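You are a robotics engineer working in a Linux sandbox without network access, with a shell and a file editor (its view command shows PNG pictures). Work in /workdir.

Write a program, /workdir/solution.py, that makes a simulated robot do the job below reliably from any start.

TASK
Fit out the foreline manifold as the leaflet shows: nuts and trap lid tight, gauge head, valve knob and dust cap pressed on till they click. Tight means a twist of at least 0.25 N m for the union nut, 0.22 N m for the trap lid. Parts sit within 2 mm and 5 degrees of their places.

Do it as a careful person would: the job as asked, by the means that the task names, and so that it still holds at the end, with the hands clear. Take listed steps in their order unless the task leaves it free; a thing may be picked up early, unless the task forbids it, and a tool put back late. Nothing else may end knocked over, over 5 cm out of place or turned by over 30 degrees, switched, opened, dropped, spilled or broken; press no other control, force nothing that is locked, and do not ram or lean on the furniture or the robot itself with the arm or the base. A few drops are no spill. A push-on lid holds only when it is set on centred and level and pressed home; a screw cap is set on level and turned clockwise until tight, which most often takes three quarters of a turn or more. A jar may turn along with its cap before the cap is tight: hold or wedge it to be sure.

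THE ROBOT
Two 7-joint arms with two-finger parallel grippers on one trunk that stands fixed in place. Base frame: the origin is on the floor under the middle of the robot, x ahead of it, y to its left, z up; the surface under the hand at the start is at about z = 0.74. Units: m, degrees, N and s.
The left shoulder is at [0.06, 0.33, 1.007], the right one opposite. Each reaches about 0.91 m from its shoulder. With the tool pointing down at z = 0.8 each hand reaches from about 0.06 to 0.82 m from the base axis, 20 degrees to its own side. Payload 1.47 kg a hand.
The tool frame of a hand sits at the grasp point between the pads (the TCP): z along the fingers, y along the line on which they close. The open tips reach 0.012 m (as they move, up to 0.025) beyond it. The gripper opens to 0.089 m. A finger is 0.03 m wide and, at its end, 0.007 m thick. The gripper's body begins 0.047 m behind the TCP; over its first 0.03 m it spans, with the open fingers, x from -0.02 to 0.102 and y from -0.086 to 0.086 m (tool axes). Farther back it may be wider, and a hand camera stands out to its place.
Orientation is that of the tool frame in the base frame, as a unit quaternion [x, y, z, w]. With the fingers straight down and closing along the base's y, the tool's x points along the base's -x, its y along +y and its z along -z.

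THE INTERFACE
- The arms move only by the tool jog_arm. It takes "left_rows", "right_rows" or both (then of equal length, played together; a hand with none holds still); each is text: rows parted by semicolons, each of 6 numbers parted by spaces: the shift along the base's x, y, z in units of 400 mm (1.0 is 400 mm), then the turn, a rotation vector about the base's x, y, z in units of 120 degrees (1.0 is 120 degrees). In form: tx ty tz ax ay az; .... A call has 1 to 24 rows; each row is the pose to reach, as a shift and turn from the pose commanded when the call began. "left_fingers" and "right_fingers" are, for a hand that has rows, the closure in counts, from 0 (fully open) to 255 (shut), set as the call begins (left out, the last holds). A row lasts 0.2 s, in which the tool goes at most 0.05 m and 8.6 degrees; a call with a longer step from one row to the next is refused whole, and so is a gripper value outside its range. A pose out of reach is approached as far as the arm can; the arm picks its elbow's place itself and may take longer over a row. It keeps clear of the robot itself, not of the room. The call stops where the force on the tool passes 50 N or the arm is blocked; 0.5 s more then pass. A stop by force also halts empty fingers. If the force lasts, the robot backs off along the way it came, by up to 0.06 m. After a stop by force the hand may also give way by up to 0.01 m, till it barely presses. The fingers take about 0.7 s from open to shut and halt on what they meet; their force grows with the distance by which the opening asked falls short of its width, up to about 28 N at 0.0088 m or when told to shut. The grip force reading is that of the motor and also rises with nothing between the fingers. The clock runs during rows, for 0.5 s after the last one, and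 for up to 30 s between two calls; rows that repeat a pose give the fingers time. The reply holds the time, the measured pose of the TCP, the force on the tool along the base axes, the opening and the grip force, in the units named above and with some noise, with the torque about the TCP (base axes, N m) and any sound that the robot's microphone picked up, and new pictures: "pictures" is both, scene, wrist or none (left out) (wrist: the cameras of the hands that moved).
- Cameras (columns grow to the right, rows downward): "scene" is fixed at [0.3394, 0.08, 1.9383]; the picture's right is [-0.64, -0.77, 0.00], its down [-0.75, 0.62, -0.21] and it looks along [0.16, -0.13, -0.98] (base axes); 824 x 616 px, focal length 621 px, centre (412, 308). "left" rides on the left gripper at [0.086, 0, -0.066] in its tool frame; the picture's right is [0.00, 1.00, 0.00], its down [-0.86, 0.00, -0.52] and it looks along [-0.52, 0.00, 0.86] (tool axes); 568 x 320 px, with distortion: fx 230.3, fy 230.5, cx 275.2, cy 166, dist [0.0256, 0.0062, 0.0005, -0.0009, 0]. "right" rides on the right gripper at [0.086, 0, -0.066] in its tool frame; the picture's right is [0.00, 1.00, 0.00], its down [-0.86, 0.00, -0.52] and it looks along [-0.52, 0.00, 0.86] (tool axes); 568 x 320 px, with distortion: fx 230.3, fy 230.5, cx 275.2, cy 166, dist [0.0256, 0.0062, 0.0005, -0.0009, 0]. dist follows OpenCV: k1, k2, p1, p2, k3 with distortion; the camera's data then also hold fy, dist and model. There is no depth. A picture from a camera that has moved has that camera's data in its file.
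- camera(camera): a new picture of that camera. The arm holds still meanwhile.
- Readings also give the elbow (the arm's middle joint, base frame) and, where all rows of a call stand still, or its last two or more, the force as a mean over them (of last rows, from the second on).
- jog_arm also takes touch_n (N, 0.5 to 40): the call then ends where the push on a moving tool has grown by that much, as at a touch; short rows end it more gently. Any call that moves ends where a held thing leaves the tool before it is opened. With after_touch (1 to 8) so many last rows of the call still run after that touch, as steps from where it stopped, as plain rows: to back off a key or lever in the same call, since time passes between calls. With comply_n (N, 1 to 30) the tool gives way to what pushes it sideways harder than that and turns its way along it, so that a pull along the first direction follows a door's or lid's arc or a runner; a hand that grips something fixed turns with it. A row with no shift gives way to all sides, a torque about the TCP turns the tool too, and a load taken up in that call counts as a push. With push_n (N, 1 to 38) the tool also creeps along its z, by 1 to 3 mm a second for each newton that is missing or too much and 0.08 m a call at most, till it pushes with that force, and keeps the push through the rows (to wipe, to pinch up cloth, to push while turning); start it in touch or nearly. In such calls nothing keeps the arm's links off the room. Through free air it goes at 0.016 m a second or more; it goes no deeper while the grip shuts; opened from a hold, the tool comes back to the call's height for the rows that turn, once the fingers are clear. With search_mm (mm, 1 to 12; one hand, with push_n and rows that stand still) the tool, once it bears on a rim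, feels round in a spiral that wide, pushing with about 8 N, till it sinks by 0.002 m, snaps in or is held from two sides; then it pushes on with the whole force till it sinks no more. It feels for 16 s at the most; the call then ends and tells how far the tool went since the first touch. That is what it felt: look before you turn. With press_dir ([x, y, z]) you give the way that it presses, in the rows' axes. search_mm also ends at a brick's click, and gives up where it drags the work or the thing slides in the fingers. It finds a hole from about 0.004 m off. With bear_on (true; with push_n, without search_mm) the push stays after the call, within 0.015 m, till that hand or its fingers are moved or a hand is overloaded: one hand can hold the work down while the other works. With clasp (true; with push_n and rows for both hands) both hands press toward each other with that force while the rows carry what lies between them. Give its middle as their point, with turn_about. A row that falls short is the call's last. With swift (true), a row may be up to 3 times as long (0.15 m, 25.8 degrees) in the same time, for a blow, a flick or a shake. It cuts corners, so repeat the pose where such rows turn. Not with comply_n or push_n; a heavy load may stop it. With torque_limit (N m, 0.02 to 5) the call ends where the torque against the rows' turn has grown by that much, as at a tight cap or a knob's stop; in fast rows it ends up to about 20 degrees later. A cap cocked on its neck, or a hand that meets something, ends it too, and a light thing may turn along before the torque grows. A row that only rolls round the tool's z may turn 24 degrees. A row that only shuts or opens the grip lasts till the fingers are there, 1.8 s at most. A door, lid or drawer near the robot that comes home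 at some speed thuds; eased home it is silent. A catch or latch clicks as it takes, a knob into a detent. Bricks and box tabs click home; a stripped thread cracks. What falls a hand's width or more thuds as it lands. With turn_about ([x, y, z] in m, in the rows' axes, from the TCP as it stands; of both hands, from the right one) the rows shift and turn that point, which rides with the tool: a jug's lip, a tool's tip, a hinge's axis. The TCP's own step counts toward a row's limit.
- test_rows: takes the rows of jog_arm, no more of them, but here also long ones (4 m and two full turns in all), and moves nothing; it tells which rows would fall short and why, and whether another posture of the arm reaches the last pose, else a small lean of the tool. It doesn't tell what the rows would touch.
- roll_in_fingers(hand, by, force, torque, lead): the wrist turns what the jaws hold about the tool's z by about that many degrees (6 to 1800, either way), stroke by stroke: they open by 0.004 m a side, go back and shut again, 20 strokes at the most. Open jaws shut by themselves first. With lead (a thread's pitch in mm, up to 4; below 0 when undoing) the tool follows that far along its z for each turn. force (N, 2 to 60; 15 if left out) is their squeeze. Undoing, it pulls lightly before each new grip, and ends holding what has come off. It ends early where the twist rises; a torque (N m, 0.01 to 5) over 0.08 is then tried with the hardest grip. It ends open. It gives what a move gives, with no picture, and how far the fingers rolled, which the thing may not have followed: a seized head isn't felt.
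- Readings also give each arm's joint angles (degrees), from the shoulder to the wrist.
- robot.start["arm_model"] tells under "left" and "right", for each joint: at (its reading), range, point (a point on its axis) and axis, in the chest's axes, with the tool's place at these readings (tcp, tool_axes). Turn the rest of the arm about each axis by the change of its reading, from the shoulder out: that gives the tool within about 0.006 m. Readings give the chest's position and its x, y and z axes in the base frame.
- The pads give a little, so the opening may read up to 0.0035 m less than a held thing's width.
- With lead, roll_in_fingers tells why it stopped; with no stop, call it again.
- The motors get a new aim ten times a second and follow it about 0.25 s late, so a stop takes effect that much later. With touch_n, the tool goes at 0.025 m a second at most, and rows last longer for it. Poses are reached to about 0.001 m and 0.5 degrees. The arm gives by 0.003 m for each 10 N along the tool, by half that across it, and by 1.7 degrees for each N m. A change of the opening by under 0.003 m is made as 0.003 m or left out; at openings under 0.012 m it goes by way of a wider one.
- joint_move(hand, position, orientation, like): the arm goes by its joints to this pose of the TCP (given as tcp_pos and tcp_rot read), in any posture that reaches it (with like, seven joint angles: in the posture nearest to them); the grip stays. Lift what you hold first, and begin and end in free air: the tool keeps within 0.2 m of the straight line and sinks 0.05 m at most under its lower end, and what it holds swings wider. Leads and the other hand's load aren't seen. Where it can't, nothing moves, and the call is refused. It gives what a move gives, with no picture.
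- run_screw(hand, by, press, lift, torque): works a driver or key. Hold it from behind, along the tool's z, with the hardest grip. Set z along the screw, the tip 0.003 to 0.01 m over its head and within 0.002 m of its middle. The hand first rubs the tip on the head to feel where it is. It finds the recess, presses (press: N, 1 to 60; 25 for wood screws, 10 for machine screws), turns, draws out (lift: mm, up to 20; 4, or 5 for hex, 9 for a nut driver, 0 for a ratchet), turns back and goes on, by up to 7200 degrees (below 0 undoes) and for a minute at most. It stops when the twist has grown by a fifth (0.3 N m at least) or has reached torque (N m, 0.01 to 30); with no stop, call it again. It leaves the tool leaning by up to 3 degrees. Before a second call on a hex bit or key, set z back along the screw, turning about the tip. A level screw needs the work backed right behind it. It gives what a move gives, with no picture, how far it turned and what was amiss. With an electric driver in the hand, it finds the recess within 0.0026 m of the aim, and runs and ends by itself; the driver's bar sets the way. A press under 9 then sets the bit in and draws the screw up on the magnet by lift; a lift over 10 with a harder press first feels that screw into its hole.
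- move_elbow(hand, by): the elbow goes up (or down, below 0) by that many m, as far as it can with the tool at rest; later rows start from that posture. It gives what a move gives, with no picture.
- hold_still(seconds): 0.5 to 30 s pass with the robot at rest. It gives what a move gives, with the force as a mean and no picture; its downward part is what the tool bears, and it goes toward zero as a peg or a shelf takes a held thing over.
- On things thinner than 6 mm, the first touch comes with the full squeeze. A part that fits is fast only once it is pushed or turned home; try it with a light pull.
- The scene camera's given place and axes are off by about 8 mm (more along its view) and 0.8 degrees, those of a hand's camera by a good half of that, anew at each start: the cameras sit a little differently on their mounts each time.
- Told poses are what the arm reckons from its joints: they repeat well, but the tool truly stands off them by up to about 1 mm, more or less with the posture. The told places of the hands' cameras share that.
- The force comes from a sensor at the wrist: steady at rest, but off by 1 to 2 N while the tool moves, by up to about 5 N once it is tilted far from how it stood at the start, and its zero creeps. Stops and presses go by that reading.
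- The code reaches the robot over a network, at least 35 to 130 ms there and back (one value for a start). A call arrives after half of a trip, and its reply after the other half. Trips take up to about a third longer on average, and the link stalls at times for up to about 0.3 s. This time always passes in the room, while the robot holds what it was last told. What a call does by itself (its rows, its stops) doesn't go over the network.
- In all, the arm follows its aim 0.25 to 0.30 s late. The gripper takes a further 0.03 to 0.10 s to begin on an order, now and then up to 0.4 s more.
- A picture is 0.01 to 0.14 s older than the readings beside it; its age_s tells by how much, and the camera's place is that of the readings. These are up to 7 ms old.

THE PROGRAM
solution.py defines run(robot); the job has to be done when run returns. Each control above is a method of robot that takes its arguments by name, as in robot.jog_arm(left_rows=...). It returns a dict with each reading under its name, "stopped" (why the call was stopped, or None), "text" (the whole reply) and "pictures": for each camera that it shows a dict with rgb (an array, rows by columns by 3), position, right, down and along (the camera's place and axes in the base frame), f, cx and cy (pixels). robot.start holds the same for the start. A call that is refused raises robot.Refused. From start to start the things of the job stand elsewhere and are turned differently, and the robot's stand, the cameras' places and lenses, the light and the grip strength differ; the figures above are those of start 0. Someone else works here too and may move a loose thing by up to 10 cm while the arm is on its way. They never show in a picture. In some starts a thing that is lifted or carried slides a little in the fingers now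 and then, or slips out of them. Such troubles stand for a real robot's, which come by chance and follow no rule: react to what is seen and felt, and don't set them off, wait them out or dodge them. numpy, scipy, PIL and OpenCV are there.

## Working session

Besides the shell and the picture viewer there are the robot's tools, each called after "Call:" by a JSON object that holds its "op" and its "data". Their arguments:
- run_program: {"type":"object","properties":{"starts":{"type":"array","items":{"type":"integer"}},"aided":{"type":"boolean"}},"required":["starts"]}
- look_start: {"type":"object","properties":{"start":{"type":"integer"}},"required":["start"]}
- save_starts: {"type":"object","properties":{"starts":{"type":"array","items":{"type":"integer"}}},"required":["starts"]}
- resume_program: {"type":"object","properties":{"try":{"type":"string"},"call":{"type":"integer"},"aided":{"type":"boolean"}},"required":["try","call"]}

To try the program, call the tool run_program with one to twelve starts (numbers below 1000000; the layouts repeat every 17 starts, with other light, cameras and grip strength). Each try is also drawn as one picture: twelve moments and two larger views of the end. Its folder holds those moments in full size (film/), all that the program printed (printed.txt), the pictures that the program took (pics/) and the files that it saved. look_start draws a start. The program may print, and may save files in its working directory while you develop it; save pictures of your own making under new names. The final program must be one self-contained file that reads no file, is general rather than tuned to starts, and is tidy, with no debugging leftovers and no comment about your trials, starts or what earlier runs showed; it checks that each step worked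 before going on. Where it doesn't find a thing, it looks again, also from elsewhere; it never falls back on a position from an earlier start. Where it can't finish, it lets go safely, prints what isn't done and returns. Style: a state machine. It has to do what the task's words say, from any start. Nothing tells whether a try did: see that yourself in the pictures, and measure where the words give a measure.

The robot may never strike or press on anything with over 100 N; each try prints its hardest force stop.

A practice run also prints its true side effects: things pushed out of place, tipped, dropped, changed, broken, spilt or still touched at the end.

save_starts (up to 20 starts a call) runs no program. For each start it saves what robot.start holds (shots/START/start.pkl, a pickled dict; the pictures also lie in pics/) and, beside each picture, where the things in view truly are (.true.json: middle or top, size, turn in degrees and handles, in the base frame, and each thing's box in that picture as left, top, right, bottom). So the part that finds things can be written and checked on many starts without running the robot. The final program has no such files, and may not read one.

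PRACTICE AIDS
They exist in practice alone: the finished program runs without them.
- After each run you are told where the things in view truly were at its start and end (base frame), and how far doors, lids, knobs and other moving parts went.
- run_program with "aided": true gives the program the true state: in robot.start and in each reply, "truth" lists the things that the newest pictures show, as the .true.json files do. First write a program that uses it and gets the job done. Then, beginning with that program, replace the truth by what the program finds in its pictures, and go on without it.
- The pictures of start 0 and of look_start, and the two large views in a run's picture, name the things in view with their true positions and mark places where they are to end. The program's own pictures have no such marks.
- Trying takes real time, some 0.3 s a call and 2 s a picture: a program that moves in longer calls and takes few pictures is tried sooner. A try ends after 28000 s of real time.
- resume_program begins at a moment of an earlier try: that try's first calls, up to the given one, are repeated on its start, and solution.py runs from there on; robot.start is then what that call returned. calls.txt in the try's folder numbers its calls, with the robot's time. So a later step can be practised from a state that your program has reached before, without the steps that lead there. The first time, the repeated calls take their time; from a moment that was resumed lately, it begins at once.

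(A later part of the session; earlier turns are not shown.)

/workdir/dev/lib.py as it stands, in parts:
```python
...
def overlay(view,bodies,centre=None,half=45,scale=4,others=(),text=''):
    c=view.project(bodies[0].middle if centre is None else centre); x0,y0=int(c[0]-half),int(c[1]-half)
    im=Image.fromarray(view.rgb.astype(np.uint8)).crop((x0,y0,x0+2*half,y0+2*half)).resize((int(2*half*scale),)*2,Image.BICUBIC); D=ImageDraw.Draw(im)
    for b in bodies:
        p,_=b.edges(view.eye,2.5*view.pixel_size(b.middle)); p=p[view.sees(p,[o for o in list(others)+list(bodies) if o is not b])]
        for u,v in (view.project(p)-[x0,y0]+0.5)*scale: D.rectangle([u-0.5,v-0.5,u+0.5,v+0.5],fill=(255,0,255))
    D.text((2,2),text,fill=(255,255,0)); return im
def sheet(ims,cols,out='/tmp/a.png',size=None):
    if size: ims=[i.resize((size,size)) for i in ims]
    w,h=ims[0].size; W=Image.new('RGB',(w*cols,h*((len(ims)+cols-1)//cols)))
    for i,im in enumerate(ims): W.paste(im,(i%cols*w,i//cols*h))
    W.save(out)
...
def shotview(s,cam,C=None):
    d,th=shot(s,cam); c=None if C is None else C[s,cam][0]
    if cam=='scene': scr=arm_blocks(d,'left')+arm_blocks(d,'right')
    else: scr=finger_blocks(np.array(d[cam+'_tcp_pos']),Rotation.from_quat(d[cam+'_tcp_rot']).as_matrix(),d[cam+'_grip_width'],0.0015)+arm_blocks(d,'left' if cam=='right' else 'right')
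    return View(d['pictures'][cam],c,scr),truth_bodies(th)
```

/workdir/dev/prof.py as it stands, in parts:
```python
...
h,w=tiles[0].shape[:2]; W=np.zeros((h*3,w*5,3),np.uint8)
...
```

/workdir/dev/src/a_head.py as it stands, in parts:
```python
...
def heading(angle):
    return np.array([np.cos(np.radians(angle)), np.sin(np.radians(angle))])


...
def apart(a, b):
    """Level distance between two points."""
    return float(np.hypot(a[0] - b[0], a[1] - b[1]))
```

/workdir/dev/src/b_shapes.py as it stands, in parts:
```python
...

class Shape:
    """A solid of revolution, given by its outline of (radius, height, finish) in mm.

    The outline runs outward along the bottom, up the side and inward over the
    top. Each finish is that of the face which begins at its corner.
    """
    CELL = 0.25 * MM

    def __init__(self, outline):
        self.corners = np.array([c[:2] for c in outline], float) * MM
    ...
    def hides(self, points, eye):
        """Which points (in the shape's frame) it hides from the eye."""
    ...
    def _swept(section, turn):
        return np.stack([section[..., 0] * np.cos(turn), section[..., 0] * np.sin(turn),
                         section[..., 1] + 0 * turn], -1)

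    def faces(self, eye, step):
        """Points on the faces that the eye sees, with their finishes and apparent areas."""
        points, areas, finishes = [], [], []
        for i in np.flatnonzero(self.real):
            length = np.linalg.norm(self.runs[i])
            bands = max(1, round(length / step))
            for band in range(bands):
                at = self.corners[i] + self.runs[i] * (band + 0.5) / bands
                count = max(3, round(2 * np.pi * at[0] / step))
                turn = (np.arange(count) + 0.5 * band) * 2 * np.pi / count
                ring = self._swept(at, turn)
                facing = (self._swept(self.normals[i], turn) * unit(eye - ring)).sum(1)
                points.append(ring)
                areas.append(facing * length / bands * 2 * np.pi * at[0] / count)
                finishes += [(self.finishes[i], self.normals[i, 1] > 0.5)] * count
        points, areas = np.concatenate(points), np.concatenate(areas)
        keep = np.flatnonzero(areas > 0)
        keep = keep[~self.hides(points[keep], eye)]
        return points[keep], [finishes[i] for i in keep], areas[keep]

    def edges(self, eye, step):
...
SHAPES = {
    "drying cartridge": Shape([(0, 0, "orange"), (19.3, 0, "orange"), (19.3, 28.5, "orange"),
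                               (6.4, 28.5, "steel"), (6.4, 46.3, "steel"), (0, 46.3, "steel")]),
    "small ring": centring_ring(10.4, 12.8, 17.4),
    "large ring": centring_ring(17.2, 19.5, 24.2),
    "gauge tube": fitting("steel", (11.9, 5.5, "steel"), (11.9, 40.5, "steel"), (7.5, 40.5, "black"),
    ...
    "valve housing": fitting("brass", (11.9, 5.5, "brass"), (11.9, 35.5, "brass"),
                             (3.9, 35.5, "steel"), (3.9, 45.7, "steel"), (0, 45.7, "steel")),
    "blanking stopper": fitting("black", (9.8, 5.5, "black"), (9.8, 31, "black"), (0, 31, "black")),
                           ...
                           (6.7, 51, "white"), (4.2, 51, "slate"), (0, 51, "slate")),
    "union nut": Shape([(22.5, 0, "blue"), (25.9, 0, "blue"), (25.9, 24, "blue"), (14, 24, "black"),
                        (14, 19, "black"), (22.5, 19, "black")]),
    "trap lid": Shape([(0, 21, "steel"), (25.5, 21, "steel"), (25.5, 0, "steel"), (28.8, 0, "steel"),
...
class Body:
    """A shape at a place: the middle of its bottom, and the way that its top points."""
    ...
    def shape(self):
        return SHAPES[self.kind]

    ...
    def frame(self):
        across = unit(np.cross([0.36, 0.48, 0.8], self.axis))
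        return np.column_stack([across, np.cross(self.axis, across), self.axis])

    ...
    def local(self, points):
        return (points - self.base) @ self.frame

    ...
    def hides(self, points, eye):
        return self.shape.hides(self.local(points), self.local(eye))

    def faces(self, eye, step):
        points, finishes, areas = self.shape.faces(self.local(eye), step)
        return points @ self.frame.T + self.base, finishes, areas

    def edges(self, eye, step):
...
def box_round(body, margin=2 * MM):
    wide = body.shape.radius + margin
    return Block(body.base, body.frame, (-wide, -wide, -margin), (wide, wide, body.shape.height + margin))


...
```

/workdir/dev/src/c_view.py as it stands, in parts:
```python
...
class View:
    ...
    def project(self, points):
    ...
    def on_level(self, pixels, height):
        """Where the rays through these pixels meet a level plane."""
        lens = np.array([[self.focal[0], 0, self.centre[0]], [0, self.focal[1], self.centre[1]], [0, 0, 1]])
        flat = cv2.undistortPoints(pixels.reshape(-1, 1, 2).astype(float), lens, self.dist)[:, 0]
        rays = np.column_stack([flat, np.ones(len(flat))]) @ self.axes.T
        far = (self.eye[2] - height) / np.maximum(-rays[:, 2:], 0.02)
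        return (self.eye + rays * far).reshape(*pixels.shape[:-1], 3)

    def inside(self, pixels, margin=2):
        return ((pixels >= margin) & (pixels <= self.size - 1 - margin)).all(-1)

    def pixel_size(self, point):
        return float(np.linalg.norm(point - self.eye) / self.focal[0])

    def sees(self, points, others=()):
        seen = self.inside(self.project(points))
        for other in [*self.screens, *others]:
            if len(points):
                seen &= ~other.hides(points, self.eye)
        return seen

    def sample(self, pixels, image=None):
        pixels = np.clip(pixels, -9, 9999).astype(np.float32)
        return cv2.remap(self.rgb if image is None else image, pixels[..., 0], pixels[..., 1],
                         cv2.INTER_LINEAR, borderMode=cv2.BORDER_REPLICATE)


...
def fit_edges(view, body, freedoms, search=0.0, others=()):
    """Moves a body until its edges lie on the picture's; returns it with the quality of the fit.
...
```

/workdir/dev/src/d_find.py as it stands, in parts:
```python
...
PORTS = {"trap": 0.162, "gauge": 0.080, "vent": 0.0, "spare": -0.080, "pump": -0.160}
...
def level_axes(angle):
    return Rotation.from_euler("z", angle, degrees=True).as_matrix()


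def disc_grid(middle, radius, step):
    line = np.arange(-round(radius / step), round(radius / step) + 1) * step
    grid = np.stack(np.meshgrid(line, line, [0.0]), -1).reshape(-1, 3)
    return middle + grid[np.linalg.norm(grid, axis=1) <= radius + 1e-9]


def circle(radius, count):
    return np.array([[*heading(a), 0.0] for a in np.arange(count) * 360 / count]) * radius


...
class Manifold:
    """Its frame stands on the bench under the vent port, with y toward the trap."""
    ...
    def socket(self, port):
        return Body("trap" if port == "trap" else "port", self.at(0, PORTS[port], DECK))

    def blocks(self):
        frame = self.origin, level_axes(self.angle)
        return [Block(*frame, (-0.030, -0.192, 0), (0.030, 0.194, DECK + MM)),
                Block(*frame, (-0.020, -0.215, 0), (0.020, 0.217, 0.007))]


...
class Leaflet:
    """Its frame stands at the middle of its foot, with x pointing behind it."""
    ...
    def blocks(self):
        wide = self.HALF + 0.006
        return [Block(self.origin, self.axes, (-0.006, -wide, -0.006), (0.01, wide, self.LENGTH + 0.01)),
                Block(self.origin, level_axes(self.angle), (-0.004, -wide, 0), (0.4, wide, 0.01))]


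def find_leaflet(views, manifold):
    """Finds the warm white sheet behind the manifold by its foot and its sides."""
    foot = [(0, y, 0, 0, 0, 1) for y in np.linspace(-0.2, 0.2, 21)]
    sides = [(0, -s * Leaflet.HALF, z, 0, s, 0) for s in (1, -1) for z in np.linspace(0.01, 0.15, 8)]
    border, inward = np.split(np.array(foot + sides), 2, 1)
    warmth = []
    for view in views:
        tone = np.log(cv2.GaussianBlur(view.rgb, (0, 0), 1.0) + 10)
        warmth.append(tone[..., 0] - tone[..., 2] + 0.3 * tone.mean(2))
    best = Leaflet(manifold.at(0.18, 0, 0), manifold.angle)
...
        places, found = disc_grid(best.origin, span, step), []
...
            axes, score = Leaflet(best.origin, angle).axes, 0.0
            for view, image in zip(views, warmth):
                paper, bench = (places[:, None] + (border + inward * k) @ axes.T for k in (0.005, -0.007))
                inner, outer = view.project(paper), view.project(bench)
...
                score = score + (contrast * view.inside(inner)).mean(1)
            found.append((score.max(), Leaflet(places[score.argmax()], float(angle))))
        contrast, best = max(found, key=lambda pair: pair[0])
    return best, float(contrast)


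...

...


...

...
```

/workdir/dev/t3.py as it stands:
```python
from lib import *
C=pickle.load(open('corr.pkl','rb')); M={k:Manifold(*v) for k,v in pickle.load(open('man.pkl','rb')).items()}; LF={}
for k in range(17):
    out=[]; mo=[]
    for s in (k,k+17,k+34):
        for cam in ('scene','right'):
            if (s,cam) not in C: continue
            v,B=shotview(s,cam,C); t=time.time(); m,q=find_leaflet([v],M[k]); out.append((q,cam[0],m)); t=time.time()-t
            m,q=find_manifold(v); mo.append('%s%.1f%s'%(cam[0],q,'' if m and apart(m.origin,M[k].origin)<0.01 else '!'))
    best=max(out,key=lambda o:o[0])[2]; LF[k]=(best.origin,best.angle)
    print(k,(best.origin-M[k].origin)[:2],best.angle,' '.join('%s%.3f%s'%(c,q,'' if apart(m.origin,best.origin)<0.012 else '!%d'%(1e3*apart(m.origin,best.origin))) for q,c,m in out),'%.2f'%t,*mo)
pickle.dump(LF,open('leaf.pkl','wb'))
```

```bash
cd /workdir/dev
python - <<'E'
s=open('src/d_find.py').read()
s=s.replace("contrast = (view.sample(inner, image) - view.sample(outer, image)).clip(-0.12, 0.12)","contrast = np.tanh((view.sample(inner, image) - view.sample(outer, image)) / 0.16)")
s=s.replace("""    for span, step, turns in ((0.11, 0.005, np.arange(-15, 16, 1.5)), (0.006, 0.002, np.arange(-1, 1.1, 0.5))):
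        places, found = disc_grid(best.origin, span, step), []
""","""    for span, step, turns in ((0.16, 0.005, np.arange(-15, 16, 1.5)), (0.006, 0.002, [-1, 0, 1])):
        places, found = disc_grid(best.origin, span, step), []
        places = places[np.abs((places - manifold.origin) @ level_axes(manifold.angle)[:, 0] - 0.18) < 0.07]
""").replace("for angle in best.angle + turns:","for angle in np.add(best.angle, turns):")
s+='''# ---------------------------------------------------------------- finding loose parts by their colours

def tones(rgb, bench):
    """Lightness, warmth and greenness against the bench's colour, as logarithms."""
    red, green, blue = np.moveaxis(np.log((rgb + 10) / (bench + 10)), -1, 0)
    return np.stack([(red + green + blue) / 3, red - blue, green - (red + blue) / 2], -1)


class Bench:
    """A view of the bench: which pixels show it, and their tones against its bare top."""

    def __init__(self, view, zone, blocks):
        self.view, size = view, tuple(view.size)
        small = cv2.resize(view.rgb, tuple(view.size // 2), interpolation=cv2.INTER_AREA)
        pixels = np.stack(np.meshgrid(*(np.arange(n) * 2 + 0.5 for n in view.size // 2)), -1)
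        floor = view.on_level(pixels, BENCH)
        shown = zone(floor)
        for block in [*view.screens, *blocks]:
            shown[shown] = ~block.hides(floor[shown], view.eye)
        self.shown = cv2.resize(shown.astype(np.uint8), size, interpolation=cv2.INTER_NEAREST) > 0
        top = np.median(small[shown], 0) if shown.any() else np.full(3, 150.0)
        self.glare = top.min() > 243
        blur = 0.012 * view.focal[0] / (view.eye[2] - BENCH)
        shrunk = tuple(view.size // 8)
        for spread in (1.5, 1.0, 0.8):
            like = shown * np.exp(-((tones(small, top) / (spread * np.array([0.2, 0.06, 0.04]))) ** 2).sum(2))
            sums = cv2.resize(np.dstack([small * like[..., None], like]), shrunk, interpolation=cv2.INTER_AREA)
            sums = cv2.resize(cv2.GaussianBlur(sums, (0, 0), blur / 2.5), small.shape[1::-1])
            top = (sums[..., :3] + 0.01 * top) / (sums[..., 3:] + 0.01)
        self.tones = tones(view.rgb, cv2.resize(top, size))
'''
open('src/d_find.py','w').write(s)
E
python t3.py | cut -c1-90
cat >> lib.py <<'E'
def layout(k):
    m=Manifold(*pickle.load(open(_d+'/man.pkl','rb'))[k%17]); l=Leaflet(*pickle.load(open(_d+'/leaf.pkl','rb'))[k%17])
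    def zone(p):
        q=(p-m.origin)@level_axes(m.angle); return (q[...,0]>-0.3)&(q[...,0]<0.33)&(np.abs(q[...,1])<0.55)
    return m,l,zone,m.blocks()+l.blocks()+[box_round(m.socket(p)) for p in PORTS]
E
cat > t4.py <<'E'
from lib import *
import collections
C=pickle.load(open('corr.pkl','rb')); D=collections.defaultdict(list); t0=time.time()
def add(v,B,blocks,zone,tag):
    be=Bench(v,zone,blocks)
    if be.glare: return
    free=be.shown.copy().astype(np.uint8)
    for b in B:
        if not v.inside(v.project(b.middle),15): continue
        p,f,a=b.faces(v.eye,0.002); uv=np.round(v.project(p)).astype(int); ok=v.inside(uv); 
        if ok.mean()<1 or be.shown[uv[:,1],uv[:,0]].mean()<0.95: continue
        if any(o is not b and o.hides(p,v.eye).any() for o in B if apart(o.base,b.base)<0.12): continue
        T=be.tones[uv[:,1],uv[:,0]]
        for k in set(f): 
            i=[j for j,x in enumerate(f) if x==k]; D[b.kind,k,tag].append(np.c_[T[i],a[i]])
        ring=b.base+np.concatenate([circle(b.shape.radius+r,24) for r in (0.004,0.008,0.016)]); ring=ring[v.sees(ring,[o for o in B if apart(o.base,b.base)<0.12])]; uv=np.round(v.project(ring)).astype(int); uv=uv[be.shown[uv[:,1],uv[:,0]]]
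        D['bench',('bench',True),tag].append(np.c_[be.tones[uv[:,1],uv[:,0]],np.ones(len(uv))])
for (s,cam) in C:
    v,B=shotview(s,cam,C); m,l,zone,blocks=layout(s); add(v,B,blocks,zone,'scene' if cam=='scene' else 'wrist')
pickle.dump(dict(D),open('/tmp/col.pkl','wb')); print(time.time()-t0)
for k in sorted(D):
    X=np.concatenate(D[k]); w=X[:,3]/X[:,3].sum(); mu=w@X[:,:3]; sd=np.sqrt(w@(X[:,:3]-mu)**2)
    print(k,len(D[k]),'%.0f'%(X[:,3].sum()/len(D[k])*1e6),mu.round(2),sd.round(2))
E
python t4.py
```

```text
0 [ 0.168 -0.027] 2.5 s0.819 r0.553!12 s0.843 r0.230!176 s0.836 r0.549!55 0.20 s1.2 r1.0! 
1 [0.158 0.055] 4.0 s0.634 r0.744 s0.739 r0.544 s0.770 r0.616 0.15 s0.3! r1.4 s0.3! r1.8 s
2 [0.175 0.003] -1.5 s0.831 r0.764 s0.879 r0.615 s0.742 r0.615 0.16 s0.7! r1.6 s0.9 r1.4 s
3 [ 0.165 -0.125] 5.5 s0.729 r0.576 s0.841 r0.624!23 s0.839 r0.589!13 0.15 s1.7 r1.7 s0.4!
4 [0.175 0.002] 3.0 s0.878 r0.444!143 s0.875 r0.464 s0.903 r0.531 0.17 s1.2 r0.5 s1.2 r0.5
5 [0.182 0.038] 0.0 s0.840 r0.452 s0.878 r0.482 s0.859 r0.403!141 0.16 s0.4! r0.8 s1.1 r1.
6 [0.158 0.027] -1.5 s0.764 r0.558!134 s0.860 r0.487!124 s0.866 r0.580!114 0.15 s0.5! r0.9
7 [ 0.153 -0.022] 3.0 s0.896 r0.638 s0.892 r0.534!63 s0.897 r0.561!51 0.16 s0.2! r1.4 s0.3
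8 [0.167 0.005] 3.0 s0.650 r0.644 s0.673 r0.675 s0.596 r0.680 0.15 s1.6 r1.3 s0.3! r1.4 s0
9 [ 0.139 -0.013] -2.5 s0.626 r0.603 s0.859 r0.583 s0.840 r0.649 0.15 s0.5! r1.5 s0.5 r1.6
10 [0.16  0.065] 0.0 s0.771 r0.445 s0.866 r0.472 s0.718 r0.447 0.17 s0.5! r0.6 s0.7 r0.8 s
11 [ 0.162 -0.018] -2.5 s0.677 r0.539!127 s0.842 r0.532 s0.890 r0.507 0.16 s0.3! r1.7 s1.5
12 [0.175 0.012] -1.0 s0.714 r0.521!115 s0.732 r0.601!110 s0.664 r0.599!64 0.17 s0.5! r1.4
13 [ 0.165 -0.002] -0.5 s0.901 r0.607 s0.898 r0.511!50 s0.834 r0.450 0.15 s0.8! r1.0 s1.4 
14 [0.168 0.022] 3.0 s0.833 r0.525!72 s0.824 r0.470!105 s0.824 r0.537!35 0.15 s1.5 r1.3 s1
15 [0.163 0.04 ] -6.0 s0.838 r0.567 s0.662 r0.450!162 s0.872 r0.544 0.15 s0.2! r1.4 s0.3! 
16 [0.152 0.003] 0.0 s0.791 r0.339!116 s0.887 r0.376!118 s0.717 r0.409 0.16 s0.4 r0.9 s1.3
24.342654705047607
('bench', ('bench', True), 'scene') 289 64380623 [-0.09 -0.01 -0.  ] [0.13 0.06 0.02]
('bench', ('bench', True), 'wrist') 1119 59441466 [-0.1  -0.01 -0.  ] [0.11 0.05 0.02]
('blanking stopper', ('black', np.False_), 'scene') 11 345 [-1.99 -0.06 -0.02] [0.65 0.08 0.04]
('blanking stopper', ('black', np.False_), 'wrist') 59 417 [-1.95 -0.06 -0.02] [0.66 0.07 0.04]
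('blanking stopper', ('black', np.True_), 'scene') 11 879 [-1.48 -0.07 -0.03] [0.38 0.06 0.03]
('blanking stopper', ('black', np.True_), 'wrist') 59 778 [-1.35 -0.06 -0.02] [0.41 0.05 0.02]
('drying cartridge', ('orange', np.False_), 'scene') 20 458 [-1.17  1.56 -0.02] [0.4  0.64 0.16]
('drying cartridge', ('orange', np.False_), 'wrist') 62 682 [-1.07  1.54  0.02] [0.35 0.61 0.14]
('drying cartridge', ('orange', np.True_), 'scene') 20 819 [-0.33  1.24  0.14] [0.25 0.39 0.12]
('drying cartridge', ('orange', np.True_), 'wrist') 62 622 [-0.34  1.19  0.15] [0.16 0.34 0.09]
('drying cartridge', ('steel', np.False_), 'scene') 20 100 [-0.83  1.34  0.12] [0.34 0.61 0.16]
('drying cartridge', ('steel', np.False_), 'wrist') 62 153 [-0.65  1.06  0.08] [0.3  0.57 0.13]
('drying cartridge', ('steel', np.True_), 'scene') 20 112 [0.21 0.17 0.  ] [0.24 0.17 0.02]
('drying cartridge', ('steel', np.True_), 'wrist') 62 89 [ 0.01  0.12 -0.  ] [0.17 0.1  0.01]
('gauge head', ('black', np.True_), 'scene') 13 571 [-1.27 -0.01  0.14] [0.35 0.12 0.22]
('gauge head', ('black', np.True_), 'wrist') 80 517 [-1.07 -0.03  0.14] [0.26 0.08 0.15]
('gauge head', ('green', np.False_), 'scene') 13 560 [-1.2  -0.23  0.5 ] [0.3  0.12 0.19]
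('gauge head', ('green', np.False_), 'wrist') 80 692 [-1.26 -0.21  0.47] [0.37 0.1  0.18]
('gauge head', ('green', np.True_), 'scene') 13 466 [-0.33 -0.14  0.38] [0.22 0.07 0.11]
('gauge head', ('green', np.True_), 'wrist') 80 422 [-0.36 -0.13  0.34] [0.14 0.05 0.1 ]
('gauge head', ('white', np.True_), 'scene') 13 28 [0.4  0.05 0.  ] [0.23 0.04 0.01]
('gauge head', ('white', np.True_), 'wrist') 80 26 [0.18 0.07 0.  ] [0.19 0.03 0.01]
('gauge tube', ('black', np.False_), 'scene') 15 73 [-1.3   0.03 -0.  ] [1.09 0.09 0.04]
('gauge tube', ('black', np.False_), 'wrist') 53 97 [-1.17  0.03  0.  ] [0.79 0.07 0.03]
('gauge tube', ('black', np.True_), 'scene') 15 153 [-1.11  0.02 -0.01] [0.53 0.06 0.02]
('gauge tube', ('black', np.True_), 'wrist') 53 133 [-0.95  0.01 -0.01] [0.39 0.04 0.02]
('gauge tube', ('steel', np.False_), 'scene') 15 459 [-0.33  0.02  0.01] [0.38 0.05 0.01]
('gauge tube', ('steel', np.False_), 'wrist') 53 589 [-0.37  0.01  0.01] [0.23 0.03 0.01]
('gauge tube', ('steel', np.True_), 'scene') 15 675 [0.25 0.05 0.01] [0.25 0.03 0.01]
('gauge tube', ('steel', np.True_), 'wrist') 53 592 [0.09 0.04 0.  ] [0.21 0.02 0.01]
('hose nozzle', ('slate', np.True_), 'scene') 23 49 [-1.17  0.09  0.  ] [0.77 0.08 0.03]
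('hose nozzle', ('slate', np.True_), 'wrist') 47 39 [-0.54  0.07  0.  ] [0.48 0.04 0.01]
('hose nozzle', ('white', np.False_), 'scene') 23 454 [-0.26  0.12  0.02] [0.36 0.04 0.01]
('hose nozzle', ('white', np.False_), 'wrist') 47 674 [-0.19  0.11  0.01] [0.21 0.03 0.01]
('hose nozzle', ('white', np.True_), 'scene') 23 791 [0.21 0.09 0.01] [0.11 0.02 0.01]
('hose nozzle', ('white', np.True_), 'wrist') 47 642 [0.13 0.08 0.01] [0.1  0.02 0.01]
('large ring', ('black', np.False_), 'scene') 17 92 [-1.43 -0.05 -0.01] [0.78 0.13 0.04]
('large ring', ('black', np.False_), 'wrist') 78 114 [-1.24 -0.02 -0.01] [0.41 0.06 0.02]
('large ring', ('black', np.True_), 'scene') 17 411 [-1.55 -0.02 -0.01] [0.6  0.14 0.05]
('large ring', ('black', np.True_), 'wrist') 78 315 [-1.05  0.01 -0.  ] [0.5  0.06 0.02]
('large ring', ('steel', np.False_), 'scene') 17 242 [-0.94  0.01  0.  ] [0.63 0.1  0.03]
('large ring', ('steel', np.False_), 'wrist') 78 347 [-0.71  0.01  0.  ] [0.34 0.05 0.01]
('large ring', ('steel', np.True_), 'scene') 17 234 [0.21 0.06 0.  ] [0.25 0.03 0.01]
('large ring', ('steel', np.True_), 'wrist') 78 189 [-0.16  0.03  0.  ] [0.23 0.02 0.01]
('small ring', ('black', np.False_), 'scene') 84 66 [-1.5  -0.03 -0.01] [0.8  0.11 0.04]
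('small ring', ('black', np.False_), 'wrist') 298 79 [-1.2  -0.02 -0.01] [0.42 0.06 0.02]
('small ring', ('black', np.True_), 'scene') 84 285 [-1.55  0.01 -0.01] [0.69 0.12 0.04]
('small ring', ('black', np.True_), 'wrist') 298 235 [-1.    0.01 -0.  ] [0.52 0.06 0.02]
('small ring', ('steel', np.False_), 'scene') 84 143 [-1.03  0.02  0.  ] [0.77 0.09 0.03]
('small ring', ('steel', np.False_), 'wrist') 298 196 [-0.76  0.02  0.  ] [0.41 0.05 0.01]
('small ring', ('steel', np.True_), 'scene') 84 155 [0.32 0.05 0.  ] [0.22 0.04 0.01]
('small ring', ('steel', np.True_), 'wrist') 298 132 [-0.12  0.04  0.  ] [0.24 0.02 0.01]
('union nut', ('black', np.False_), 'scene') 68 97 [-1.69 -1.37 -0.19] [0.65 0.37 0.26]
('union nut', ('black', np.False_), 'wrist') 318 217 [-1.72 -1.3  -0.11] [0.59 0.33 0.17]
('union nut', ('blue', np.False_), 'scene') 68 428 [-1.23 -1.1  -0.08] [0.34 0.49 0.1 ]
('union nut', ('blue', np.False_), 'wrist') 318 645 [-1.18 -1.12 -0.08] [0.31 0.42 0.07]
('union nut', ('blue', np.True_), 'scene') 68 1334 [-0.22 -0.98  0.05] [0.3  0.23 0.07]
('union nut', ('blue', np.True_), 'wrist') 318 1160 [-0.36 -0.95  0.02] [0.26 0.26 0.06]
('valve housing', ('brass', np.False_), 'scene') 18 364 [-0.62  1.2   0.35] [0.47 0.44 0.16]
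('valve housing', ('brass', np.False_), 'wrist') 67 525 [-0.61  1.12  0.32] [0.28 0.43 0.14]
('valve housing', ('brass', np.True_), 'scene') 18 839 [0.04 0.63 0.2 ] [0.34 0.34 0.1 ]
('valve housing', ('brass', np.True_), 'wrist') 67 707 [-0.04  0.63  0.19] [0.23 0.28 0.08]
('valve housing', ('steel', np.False_), 'scene') 18 33 [-0.42  0.77  0.22] [0.59 0.44 0.15]
('valve housing', ('steel', np.False_), 'wrist') 67 49 [-0.36  0.64  0.18] [0.34 0.31 0.11]
('valve housing', ('steel', np.True_), 'scene') 18 42 [0.19 0.19 0.04] [0.39 0.18 0.05]
('valve housing', ('steel', np.True_), 'wrist') 67 36 [0.16 0.13 0.02] [0.14 0.08 0.02]
('valve knob', ('slate', np.False_), 'scene') 20 191 [-1.65 -0.01 -0.01] [0.52 0.09 0.03]
('valve knob', ('slate', np.False_), 'wrist') 57 294 [-1.55 -0.03 -0.01] [0.55 0.07 0.03]
('valve knob', ('slate', np.True_), 'scene') 20 824 [-0.75  0.03 -0.01] [0.35 0.05 0.02]
('valve knob', ('slate', np.True_), 'wrist') 57 676 [-0.75  0.02 -0.01] [0.25 0.03 0.01]
```

```bash
cd /workdir/dev; python - <<'E'
s=open('src/b_shapes.py').read()
s=s.replace('(6.4, 28.5, "steel"), (6.4, 46.3, "steel")','(6.4, 28.5, "orange"), (6.4, 46.3, "steel")').replace('(3.9, 35.5, "steel")','(3.9, 35.5, "brass")')
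s=s.replace('''(14, 24, "black"),
                        (14, 19, "black"), (22.5, 19, "black")''','''(14, 24, "blue"),
                        (14, 19, "blue"), (22.5, 19, "blue")''')
s=s.replace('''        points, areas, finishes = [], [], []
''','''        points, areas, finishes, upward = [], [], [], []
''').replace('''                finishes += [(self.finishes[i], self.normals[i, 1] > 0.5)] * count
        points, areas = np.concatenate(points), np.concatenate(areas)
        keep = np.flatnonzero(areas > 0)
        keep = keep[~self.hides(points[keep], eye)]
        return points[keep], [finishes[i] for i in keep], areas[keep]
''','''                finishes += [list(FINISHES).index(self.finishes[i])] * count
                upward.append(self._swept(self.normals[i], turn) @ up > 0.5)
        points, areas = np.concatenate(points), np.concatenate(areas)
        shades = 2 * np.array(finishes) + ~np.concatenate(upward)
        keep = np.flatnonzero(areas > 0)
        keep = keep[~self.hides(points[keep], eye)]
        return points[keep], shades[keep], areas[keep]
''').replace('''    def faces(self, eye, step):
        """Points on the faces that the eye sees, with their finishes and apparent areas."""''','''    def faces(self, eye, step, up):
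        """Points on the faces that the eye sees, with their shades and apparent areas."""''')
s=s.replace('''        points, finishes, areas = self.shape.faces(self.local(eye), step)
        return points @ self.frame.T + self.base, finishes, areas
''','''        points, shades, areas = self.shape.faces(self.local(eye), step, UP @ self.frame)
        return points @ self.frame.T + self.base, shades, areas
''')
s=s.replace('''class Shape:
''','''# Each finish has two shades, on faces that look up and on the others. A shade is a
# lightness, a warmth and a greenness against the bench top, and the spread of each.
FINISHES = {
    "steel": ((0.16, 0.05, 0.00, 0.17, 0.035, 0.02), (-0.40, 0.02, 0.01, 0.30, 0.045, 0.02)),
    "white": ((0.17, 0.09, 0.01, 0.10, 0.025, 0.02), (-0.20, 0.115, 0.015, 0.22, 0.030, 0.02)),
    "slate": ((-0.75, 0.02, -0.01, 0.22, 0.05, 0.03), (-1.50, -0.02, -0.01, 0.40, 0.08, 0.04)),
    "black": ((-1.30, -0.02, 0.00, 0.35, 0.08, 0.05), (-1.65, -0.04, -0.01, 0.45, 0.09, 0.05)),
    "brass": ((0.00, 0.70, 0.21, 0.28, 0.15, 0.05), (-0.62, 1.20, 0.34, 0.30, 0.22, 0.07)),
    "orange": ((-0.35, 1.25, 0.14, 0.20, 0.20, 0.10), (-1.00, 1.55, 0.02, 0.30, 0.28, 0.13)),
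    "red": ((-0.55, 0.95, -0.42, 0.22, 0.20, 0.10), (-1.10, 1.15, -0.52, 0.30, 0.25, 0.12)),
    "green": ((-0.36, -0.14, 0.37, 0.22, 0.07, 0.08), (-1.22, -0.22, 0.50, 0.33, 0.10, 0.11)),
    "blue": ((-0.33, -0.98, 0.03, 0.30, 0.17, 0.07), (-1.25, -1.18, -0.09, 0.35, 0.25, 0.09)),
}


class Shape:
''',1)
open('src/b_shapes.py','w').write(s)
s=open('src/d_find.py').read()
s=s.replace('''class Bench:
    """A view of the bench: which pixels show it, and their tones against its bare top."""
''','''TONE_STEPS = np.array([[0.07, 0.02, 0.02]])
TONE_LOW, TONE_COUNT = np.array([-2.8, -2.2, -0.9]), (52, 240, 90)


@lru_cache(maxsize=None)
def shade_odds():
    """For every shade and every tone: the log odds that the tone is that shade and not the bench."""
    lines = [low + step * np.arange(n) for low, step, n in zip(TONE_LOW, TONE_STEPS[0], TONE_COUNT)]

    def density(mean, spread):
        a, b, c = ((1 + ((line - m) / s) ** 2 / 6) ** -3.5 / s for line, m, s in zip(lines, mean, spread))
        return (a[:, None, None] * b[:, None] * c).astype(np.float32).ravel()

    bench = density((-0.02, 0, 0), (0.07, 0.022, 0.015)) + 0.3 * density((-0.25, 0, 0), (0.13, 0.05, 0.02))
    table = []
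    for shade in np.array(list(FINISHES.values())).reshape(-1, 6):
        blends = sum(density(shade[:3] * share, shade[3:]) for share in (0.6, 0.85, 1.05, 1.3)) / 4
        table.append(np.append(np.log((blends + 4) / (bench + 4)).clip(-2.5, 2.5), np.float32(0)))
    return np.array(table)


@lru_cache(maxsize=None)
def upright_faces(kind, elevation):
    """The faces of an upright part as seen from that high over its x axis."""
    across, height = heading(elevation)
    step = SHAPES[kind].radius / 4.5
    return Body(kind, np.zeros(3)).faces(np.array([across, 0, height]) * 0.3, step)


@dataclass(eq=False)
class Sighting:
    """A part as a picture showed it. Its colours and its edges each match it from 0 to 1."""
    body: Body
    evidence: float
    colours: float
    edges: float = 0.0
    share: float = 1.0
    pixel: float = 0.0


class Bench:
    """A view of the bench: which pixels show it, and their tones against its bare top."""
''')
s=s.replace('''        self.tones = tones(view.rgb, cv2.resize(top, size))
''','''        self.tones = tones(cv2.GaussianBlur(view.rgb, (0, 0), 0.55), cv2.resize(top, size))
        cells = np.round((self.tones - TONE_LOW) / TONE_STEPS).astype(int)
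        codes = np.ravel_multi_index(np.moveaxis(cells, -1, 0), TONE_COUNT, mode="clip")
        self.unknown = int(np.prod(TONE_COUNT))
        self.codes = np.pad(np.where(self.shown, codes, self.unknown), 1, constant_values=self.unknown)
        self.odd = self.shown & (np.linalg.norm(self.tones / [0.3, 0.075, 0.08], axis=2) > 1)
        self.odd |= self.shown & (self.tones[..., 0] > 0.09)

    def cells(self, points):
        pixels = np.round(self.view.project(points)).clip(-1, self.view.size).astype(int) + 1
        return pixels[..., 1], pixels[..., 0]

    def weigh(self, points, shades, areas):
        """The evidence for faces at these points, in square millimetres, and the share on show."""
        codes, areas = self.codes[self.cells(points)], areas / MM ** 2
        return shade_odds()[shades, codes] @ areas, (codes != self.unknown) @ areas / areas.sum()

    def weigh_upright(self, kind, places):
        sight = self.view.eye - places - UP * SHAPES[kind].height / 2
        across = np.hypot(sight[:, 0], sight[:, 1])
        elevations = np.round(np.degrees(np.arctan2(sight[:, 2], across)) / 8) * 8
        toward = sight * [1, 1, 0] / np.maximum(across, 1e-6)[:, None]
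        frames = np.stack([toward, np.cross(UP, toward), np.broadcast_to(UP, toward.shape)], 1)
        evidence, share, area = np.zeros((3, len(places)))
        for elevation in np.unique(elevations):
            some = elevations == elevation
            points, shades, areas = upright_faces(kind, elevation)
            evidence[some], share[some] = self.weigh(places[some, None] + points @ frames[some], shades, areas)
            area[some] = areas.sum() / MM ** 2
        return evidence, share, area

    def odd_places(self, places):
        """Those of the places over which something else than the bench shows."""
        odd = np.pad(self.odd, 1)
        probes = np.concatenate([circle(r, 6) + UP * z for r, z in ((0.005, 0.02), (0.014, 0.008))])
        return places[odd[self.cells(places[:, None] + probes)].sum(1) >= 4]

    def strike_out(self, body):
        pixels = self.view.project(body.edges(self.view.eye, 3 * MM)[0]) + 1
        mask = np.zeros(self.codes.shape, np.uint8)
        cv2.fillConvexPoly(mask, cv2.convexHull(np.round(pixels).astype(np.int32)), 1)
        self.codes[cv2.dilate(mask, np.ones((3, 3), np.uint8)) > 0] = self.unknown

    def parts(self, places, kinds):
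        """The upright parts that stand on these places, the plainest first."""
        places, guesses, found = self.odd_places(places), [], []
        for kind in kinds if len(places) else ():
            evidence, _, area = self.weigh_upright(kind, places)
            left = np.flatnonzero(evidence > 0.12 * area)
            while len(left) and sum(guess[1] == kind for guess in guesses) < 14:
                best = places[left[evidence[left].argmax()]]
                near = disc_grid(best, 4 * MM, MM)
                fine = self.weigh_upright(kind, near)[0]
                guesses.append((fine.max(), kind, near[fine.argmax()]))
                left = left[np.linalg.norm(places[left] - best, axis=1) > 0.025]
        for _, kind, place in sorted(guesses, key=lambda guess: -guess[0]):
            body = Body(kind, place)
            if any(apart(place, s.body.base) < 0.85 * (body.shape.radius + s.body.shape.radius) for s in found):
                continue
            evidence, share, area = (float(v[0]) for v in self.weigh_upright(kind, place[None]))
            if share > 0.4 and evidence > 0.25 * share * area:
                pixel = self.view.pixel_size(place)
                body, edges = fit_edges(self.view, body, LEVEL * 2 * MM, 3 * MM,
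                                        [s.body for s in found if apart(s.body.base, place) < 0.09])
                found.append(Sighting(body, evidence, evidence / (2.5 * share * area), edges, share, pixel))
                self.strike_out(body)
        return found
''')
open('src/d_find.py','w').write(s)
E
cat > t5.py <<'E'
from lib import *
import collections
C=pickle.load(open('corr.pkl','rb')); KINDS=list(SHAPES)[:12]; out={}; T=[]
for (s,cam) in C:
    v,B=shotview(s,cam,C); m,l,zone,blocks=layout(s); t=time.time()
    be=Bench(v,zone,blocks); P=disc_grid(m.origin,0.62,0.004); P=P[zone(P)]; P=P[v.inside(v.project(P))]
    vis=[float(be.weigh_upright(b.kind,b.base[None])[1][0]) for b in B]
    F=be.parts(P,KINDS); T.append(time.time()-t)
    out[s,cam]=([(f.body.kind,f.body.base,f.evidence,f.colours,f.edges,f.share,f.pixel) for f in F],[(b.kind,b.base,x,v.pixel_size(b.base)) for b,x in zip(B,vis)],be.glare)
pickle.dump(out,open('/tmp/det.pkl','wb')); print(np.percentile(T,[50,100]))
E
cat > t6.py <<'E'
from lib import *
import collections
O=pickle.load(open('/tmp/det.pkl','rb')); extra={}
for k in range(17):
    for kind in ('trap lid','dust cap'):
        P=[(f[1],f[3]*f[4]) for (s,c),o in O.items() if s%17==k for f in o[0] if f[0]==kind]
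        if P:
            b=max(P,key=lambda p:sum(q[1] for q in P if apart(p[0],q[0])<0.01))[0]; extra[k,kind]=np.median([p[0] for p in P if apart(p[0],b)<0.01],0)
        else: print('no',k,kind)
pickle.dump(extra,open('extra.pkl','wb'))
good=collections.defaultdict(list); bad=collections.defaultdict(list); miss=collections.defaultdict(list); ex=[]
for (s,c),(F,B,gl) in O.items():
    B=B+[(kind,extra[s%17,kind],0,0) for kind in ('trap lid','dust cap') if (s%17,kind) in extra]
    for f in F:
        b=min(B,key=lambda b:apart(b[1],f[1])); d=apart(b[1],f[1])
        if d<0.008 and b[0]==f[0]: good[f[0]].append((f[3],f[4],d*1e3))
        else: bad[f[0]].append((round(f[3],2),round(f[4],2),round(f[5],2),b[0] if d<0.03 else '-',s,c[0],round(f[6]*1e3,1))); ex.append((f[3]*f[4],s,c,f))
    for b in B:
        if b[2]>0.9 and b[3]<0.0026 and not any(f[0]==b[0] and apart(b[1],f[1])<0.008 for f in F): miss[b[0]].append((s,c[0],round(b[3]*1e3,1)))
for k in list(SHAPES)[:12]:
    g=np.array(good[k]); print(k,len(g),'col',np.percentile(g[:,0],[1,5,50]).round(2),'edge',np.percentile(g[:,1],[1,5,50]).round(2),'err',np.percentile(g[:,2],[50,99]).round(1),'MISS',len(miss[k]),miss[k][:4],'BAD',len(bad[k]),sum(b[3]!='-' for b in bad[k]))
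C=pickle.load(open('corr.pkl','rb')); ims=[]
for _,s,c,f in sorted(ex,key=lambda e:-e[0])[:int(sys.argv[1]) if len(sys.argv)>1 else 60]:
    v,B=shotview(s,c,C); ims.append(overlay(v,[Body(f[0],f[1])],half=int(0.06/f[6]),scale=2,text='%d%s %s\n%.2f %.2f %.2f'%(s,c[0],f[0],f[3],f[4],f[5])).resize((150,150)))
sheet(ims,12)
E
python t5.py; python t6.py
```

```text
[0.8266 1.3228]
drying cartridge 113 col [0.5  0.62 0.72] edge [0.4  0.47 0.64] err [0.6 3. ] MISS 0 [] BAD 1 1
small ring 258 col [0.29 0.36 0.6 ] edge [0.46 0.49 0.7 ] err [0.6 3.5] MISS 139 [(0, 's', 1.9), (0, 'l', 2.3), (0, 'r', 1.8), (1, 's', 1.4)] BAD 24 6
large ring 104 col [0.2  0.34 0.62] edge [0.47 0.51 0.67] err [0.9 4.8] MISS 3 [(13, 'l', 2.5), (27, 'l', 2.3), (43, 'l', 2.5)] BAD 12 0
gauge tube 62 col [0.19 0.3  0.55] edge [0.42 0.46 0.64] err [0.6 2.4] MISS 14 [(0, 'r', 2.5), (1, 'r', 1.6), (16, 'r', 2.0), (17, 'r', 2.5)] BAD 56 0
valve housing 96 col [0.54 0.7  0.9 ] edge [0.36 0.43 0.6 ] err [0.7 3.1] MISS 1 [(25, 'r', 1.9)] BAD 0 0
blanking stopper 87 col [0.86 0.9  0.96] edge [0.34 0.41 0.58] err [1.1 3.8] MISS 0 [] BAD 162 5
hose nozzle 103 col [0.69 0.79 0.92] edge [0.34 0.38 0.56] err [0.6 3. ] MISS 1 [(17, 'r', 2.5)] BAD 355 5
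union nut 470 col [0.67 0.7  0.88] edge [0.4  0.46 0.66] err [0.4 3.9] MISS 0 [] BAD 19 0
trap lid 83 col [0.2  0.3  0.66] edge [0.39 0.45 0.53] err [0.5 2.3] MISS 0 [] BAD 214 0
gauge head 109 col [0.65 0.75 0.83] edge [0.39 0.49 0.67] err [0.4 2.3] MISS 0 [] BAD 8 0
valve knob 81 col [0.67 0.78 0.95] edge [0.46 0.5  0.69] err [0.9 3. ] MISS 1 [(13, 's', 1.5)] BAD 491 90
dust cap 86 col [0.71 0.76 0.85] edge [0.   0.51 0.7 ] err [0.4 2.1] MISS 0 [] BAD 0 0
```

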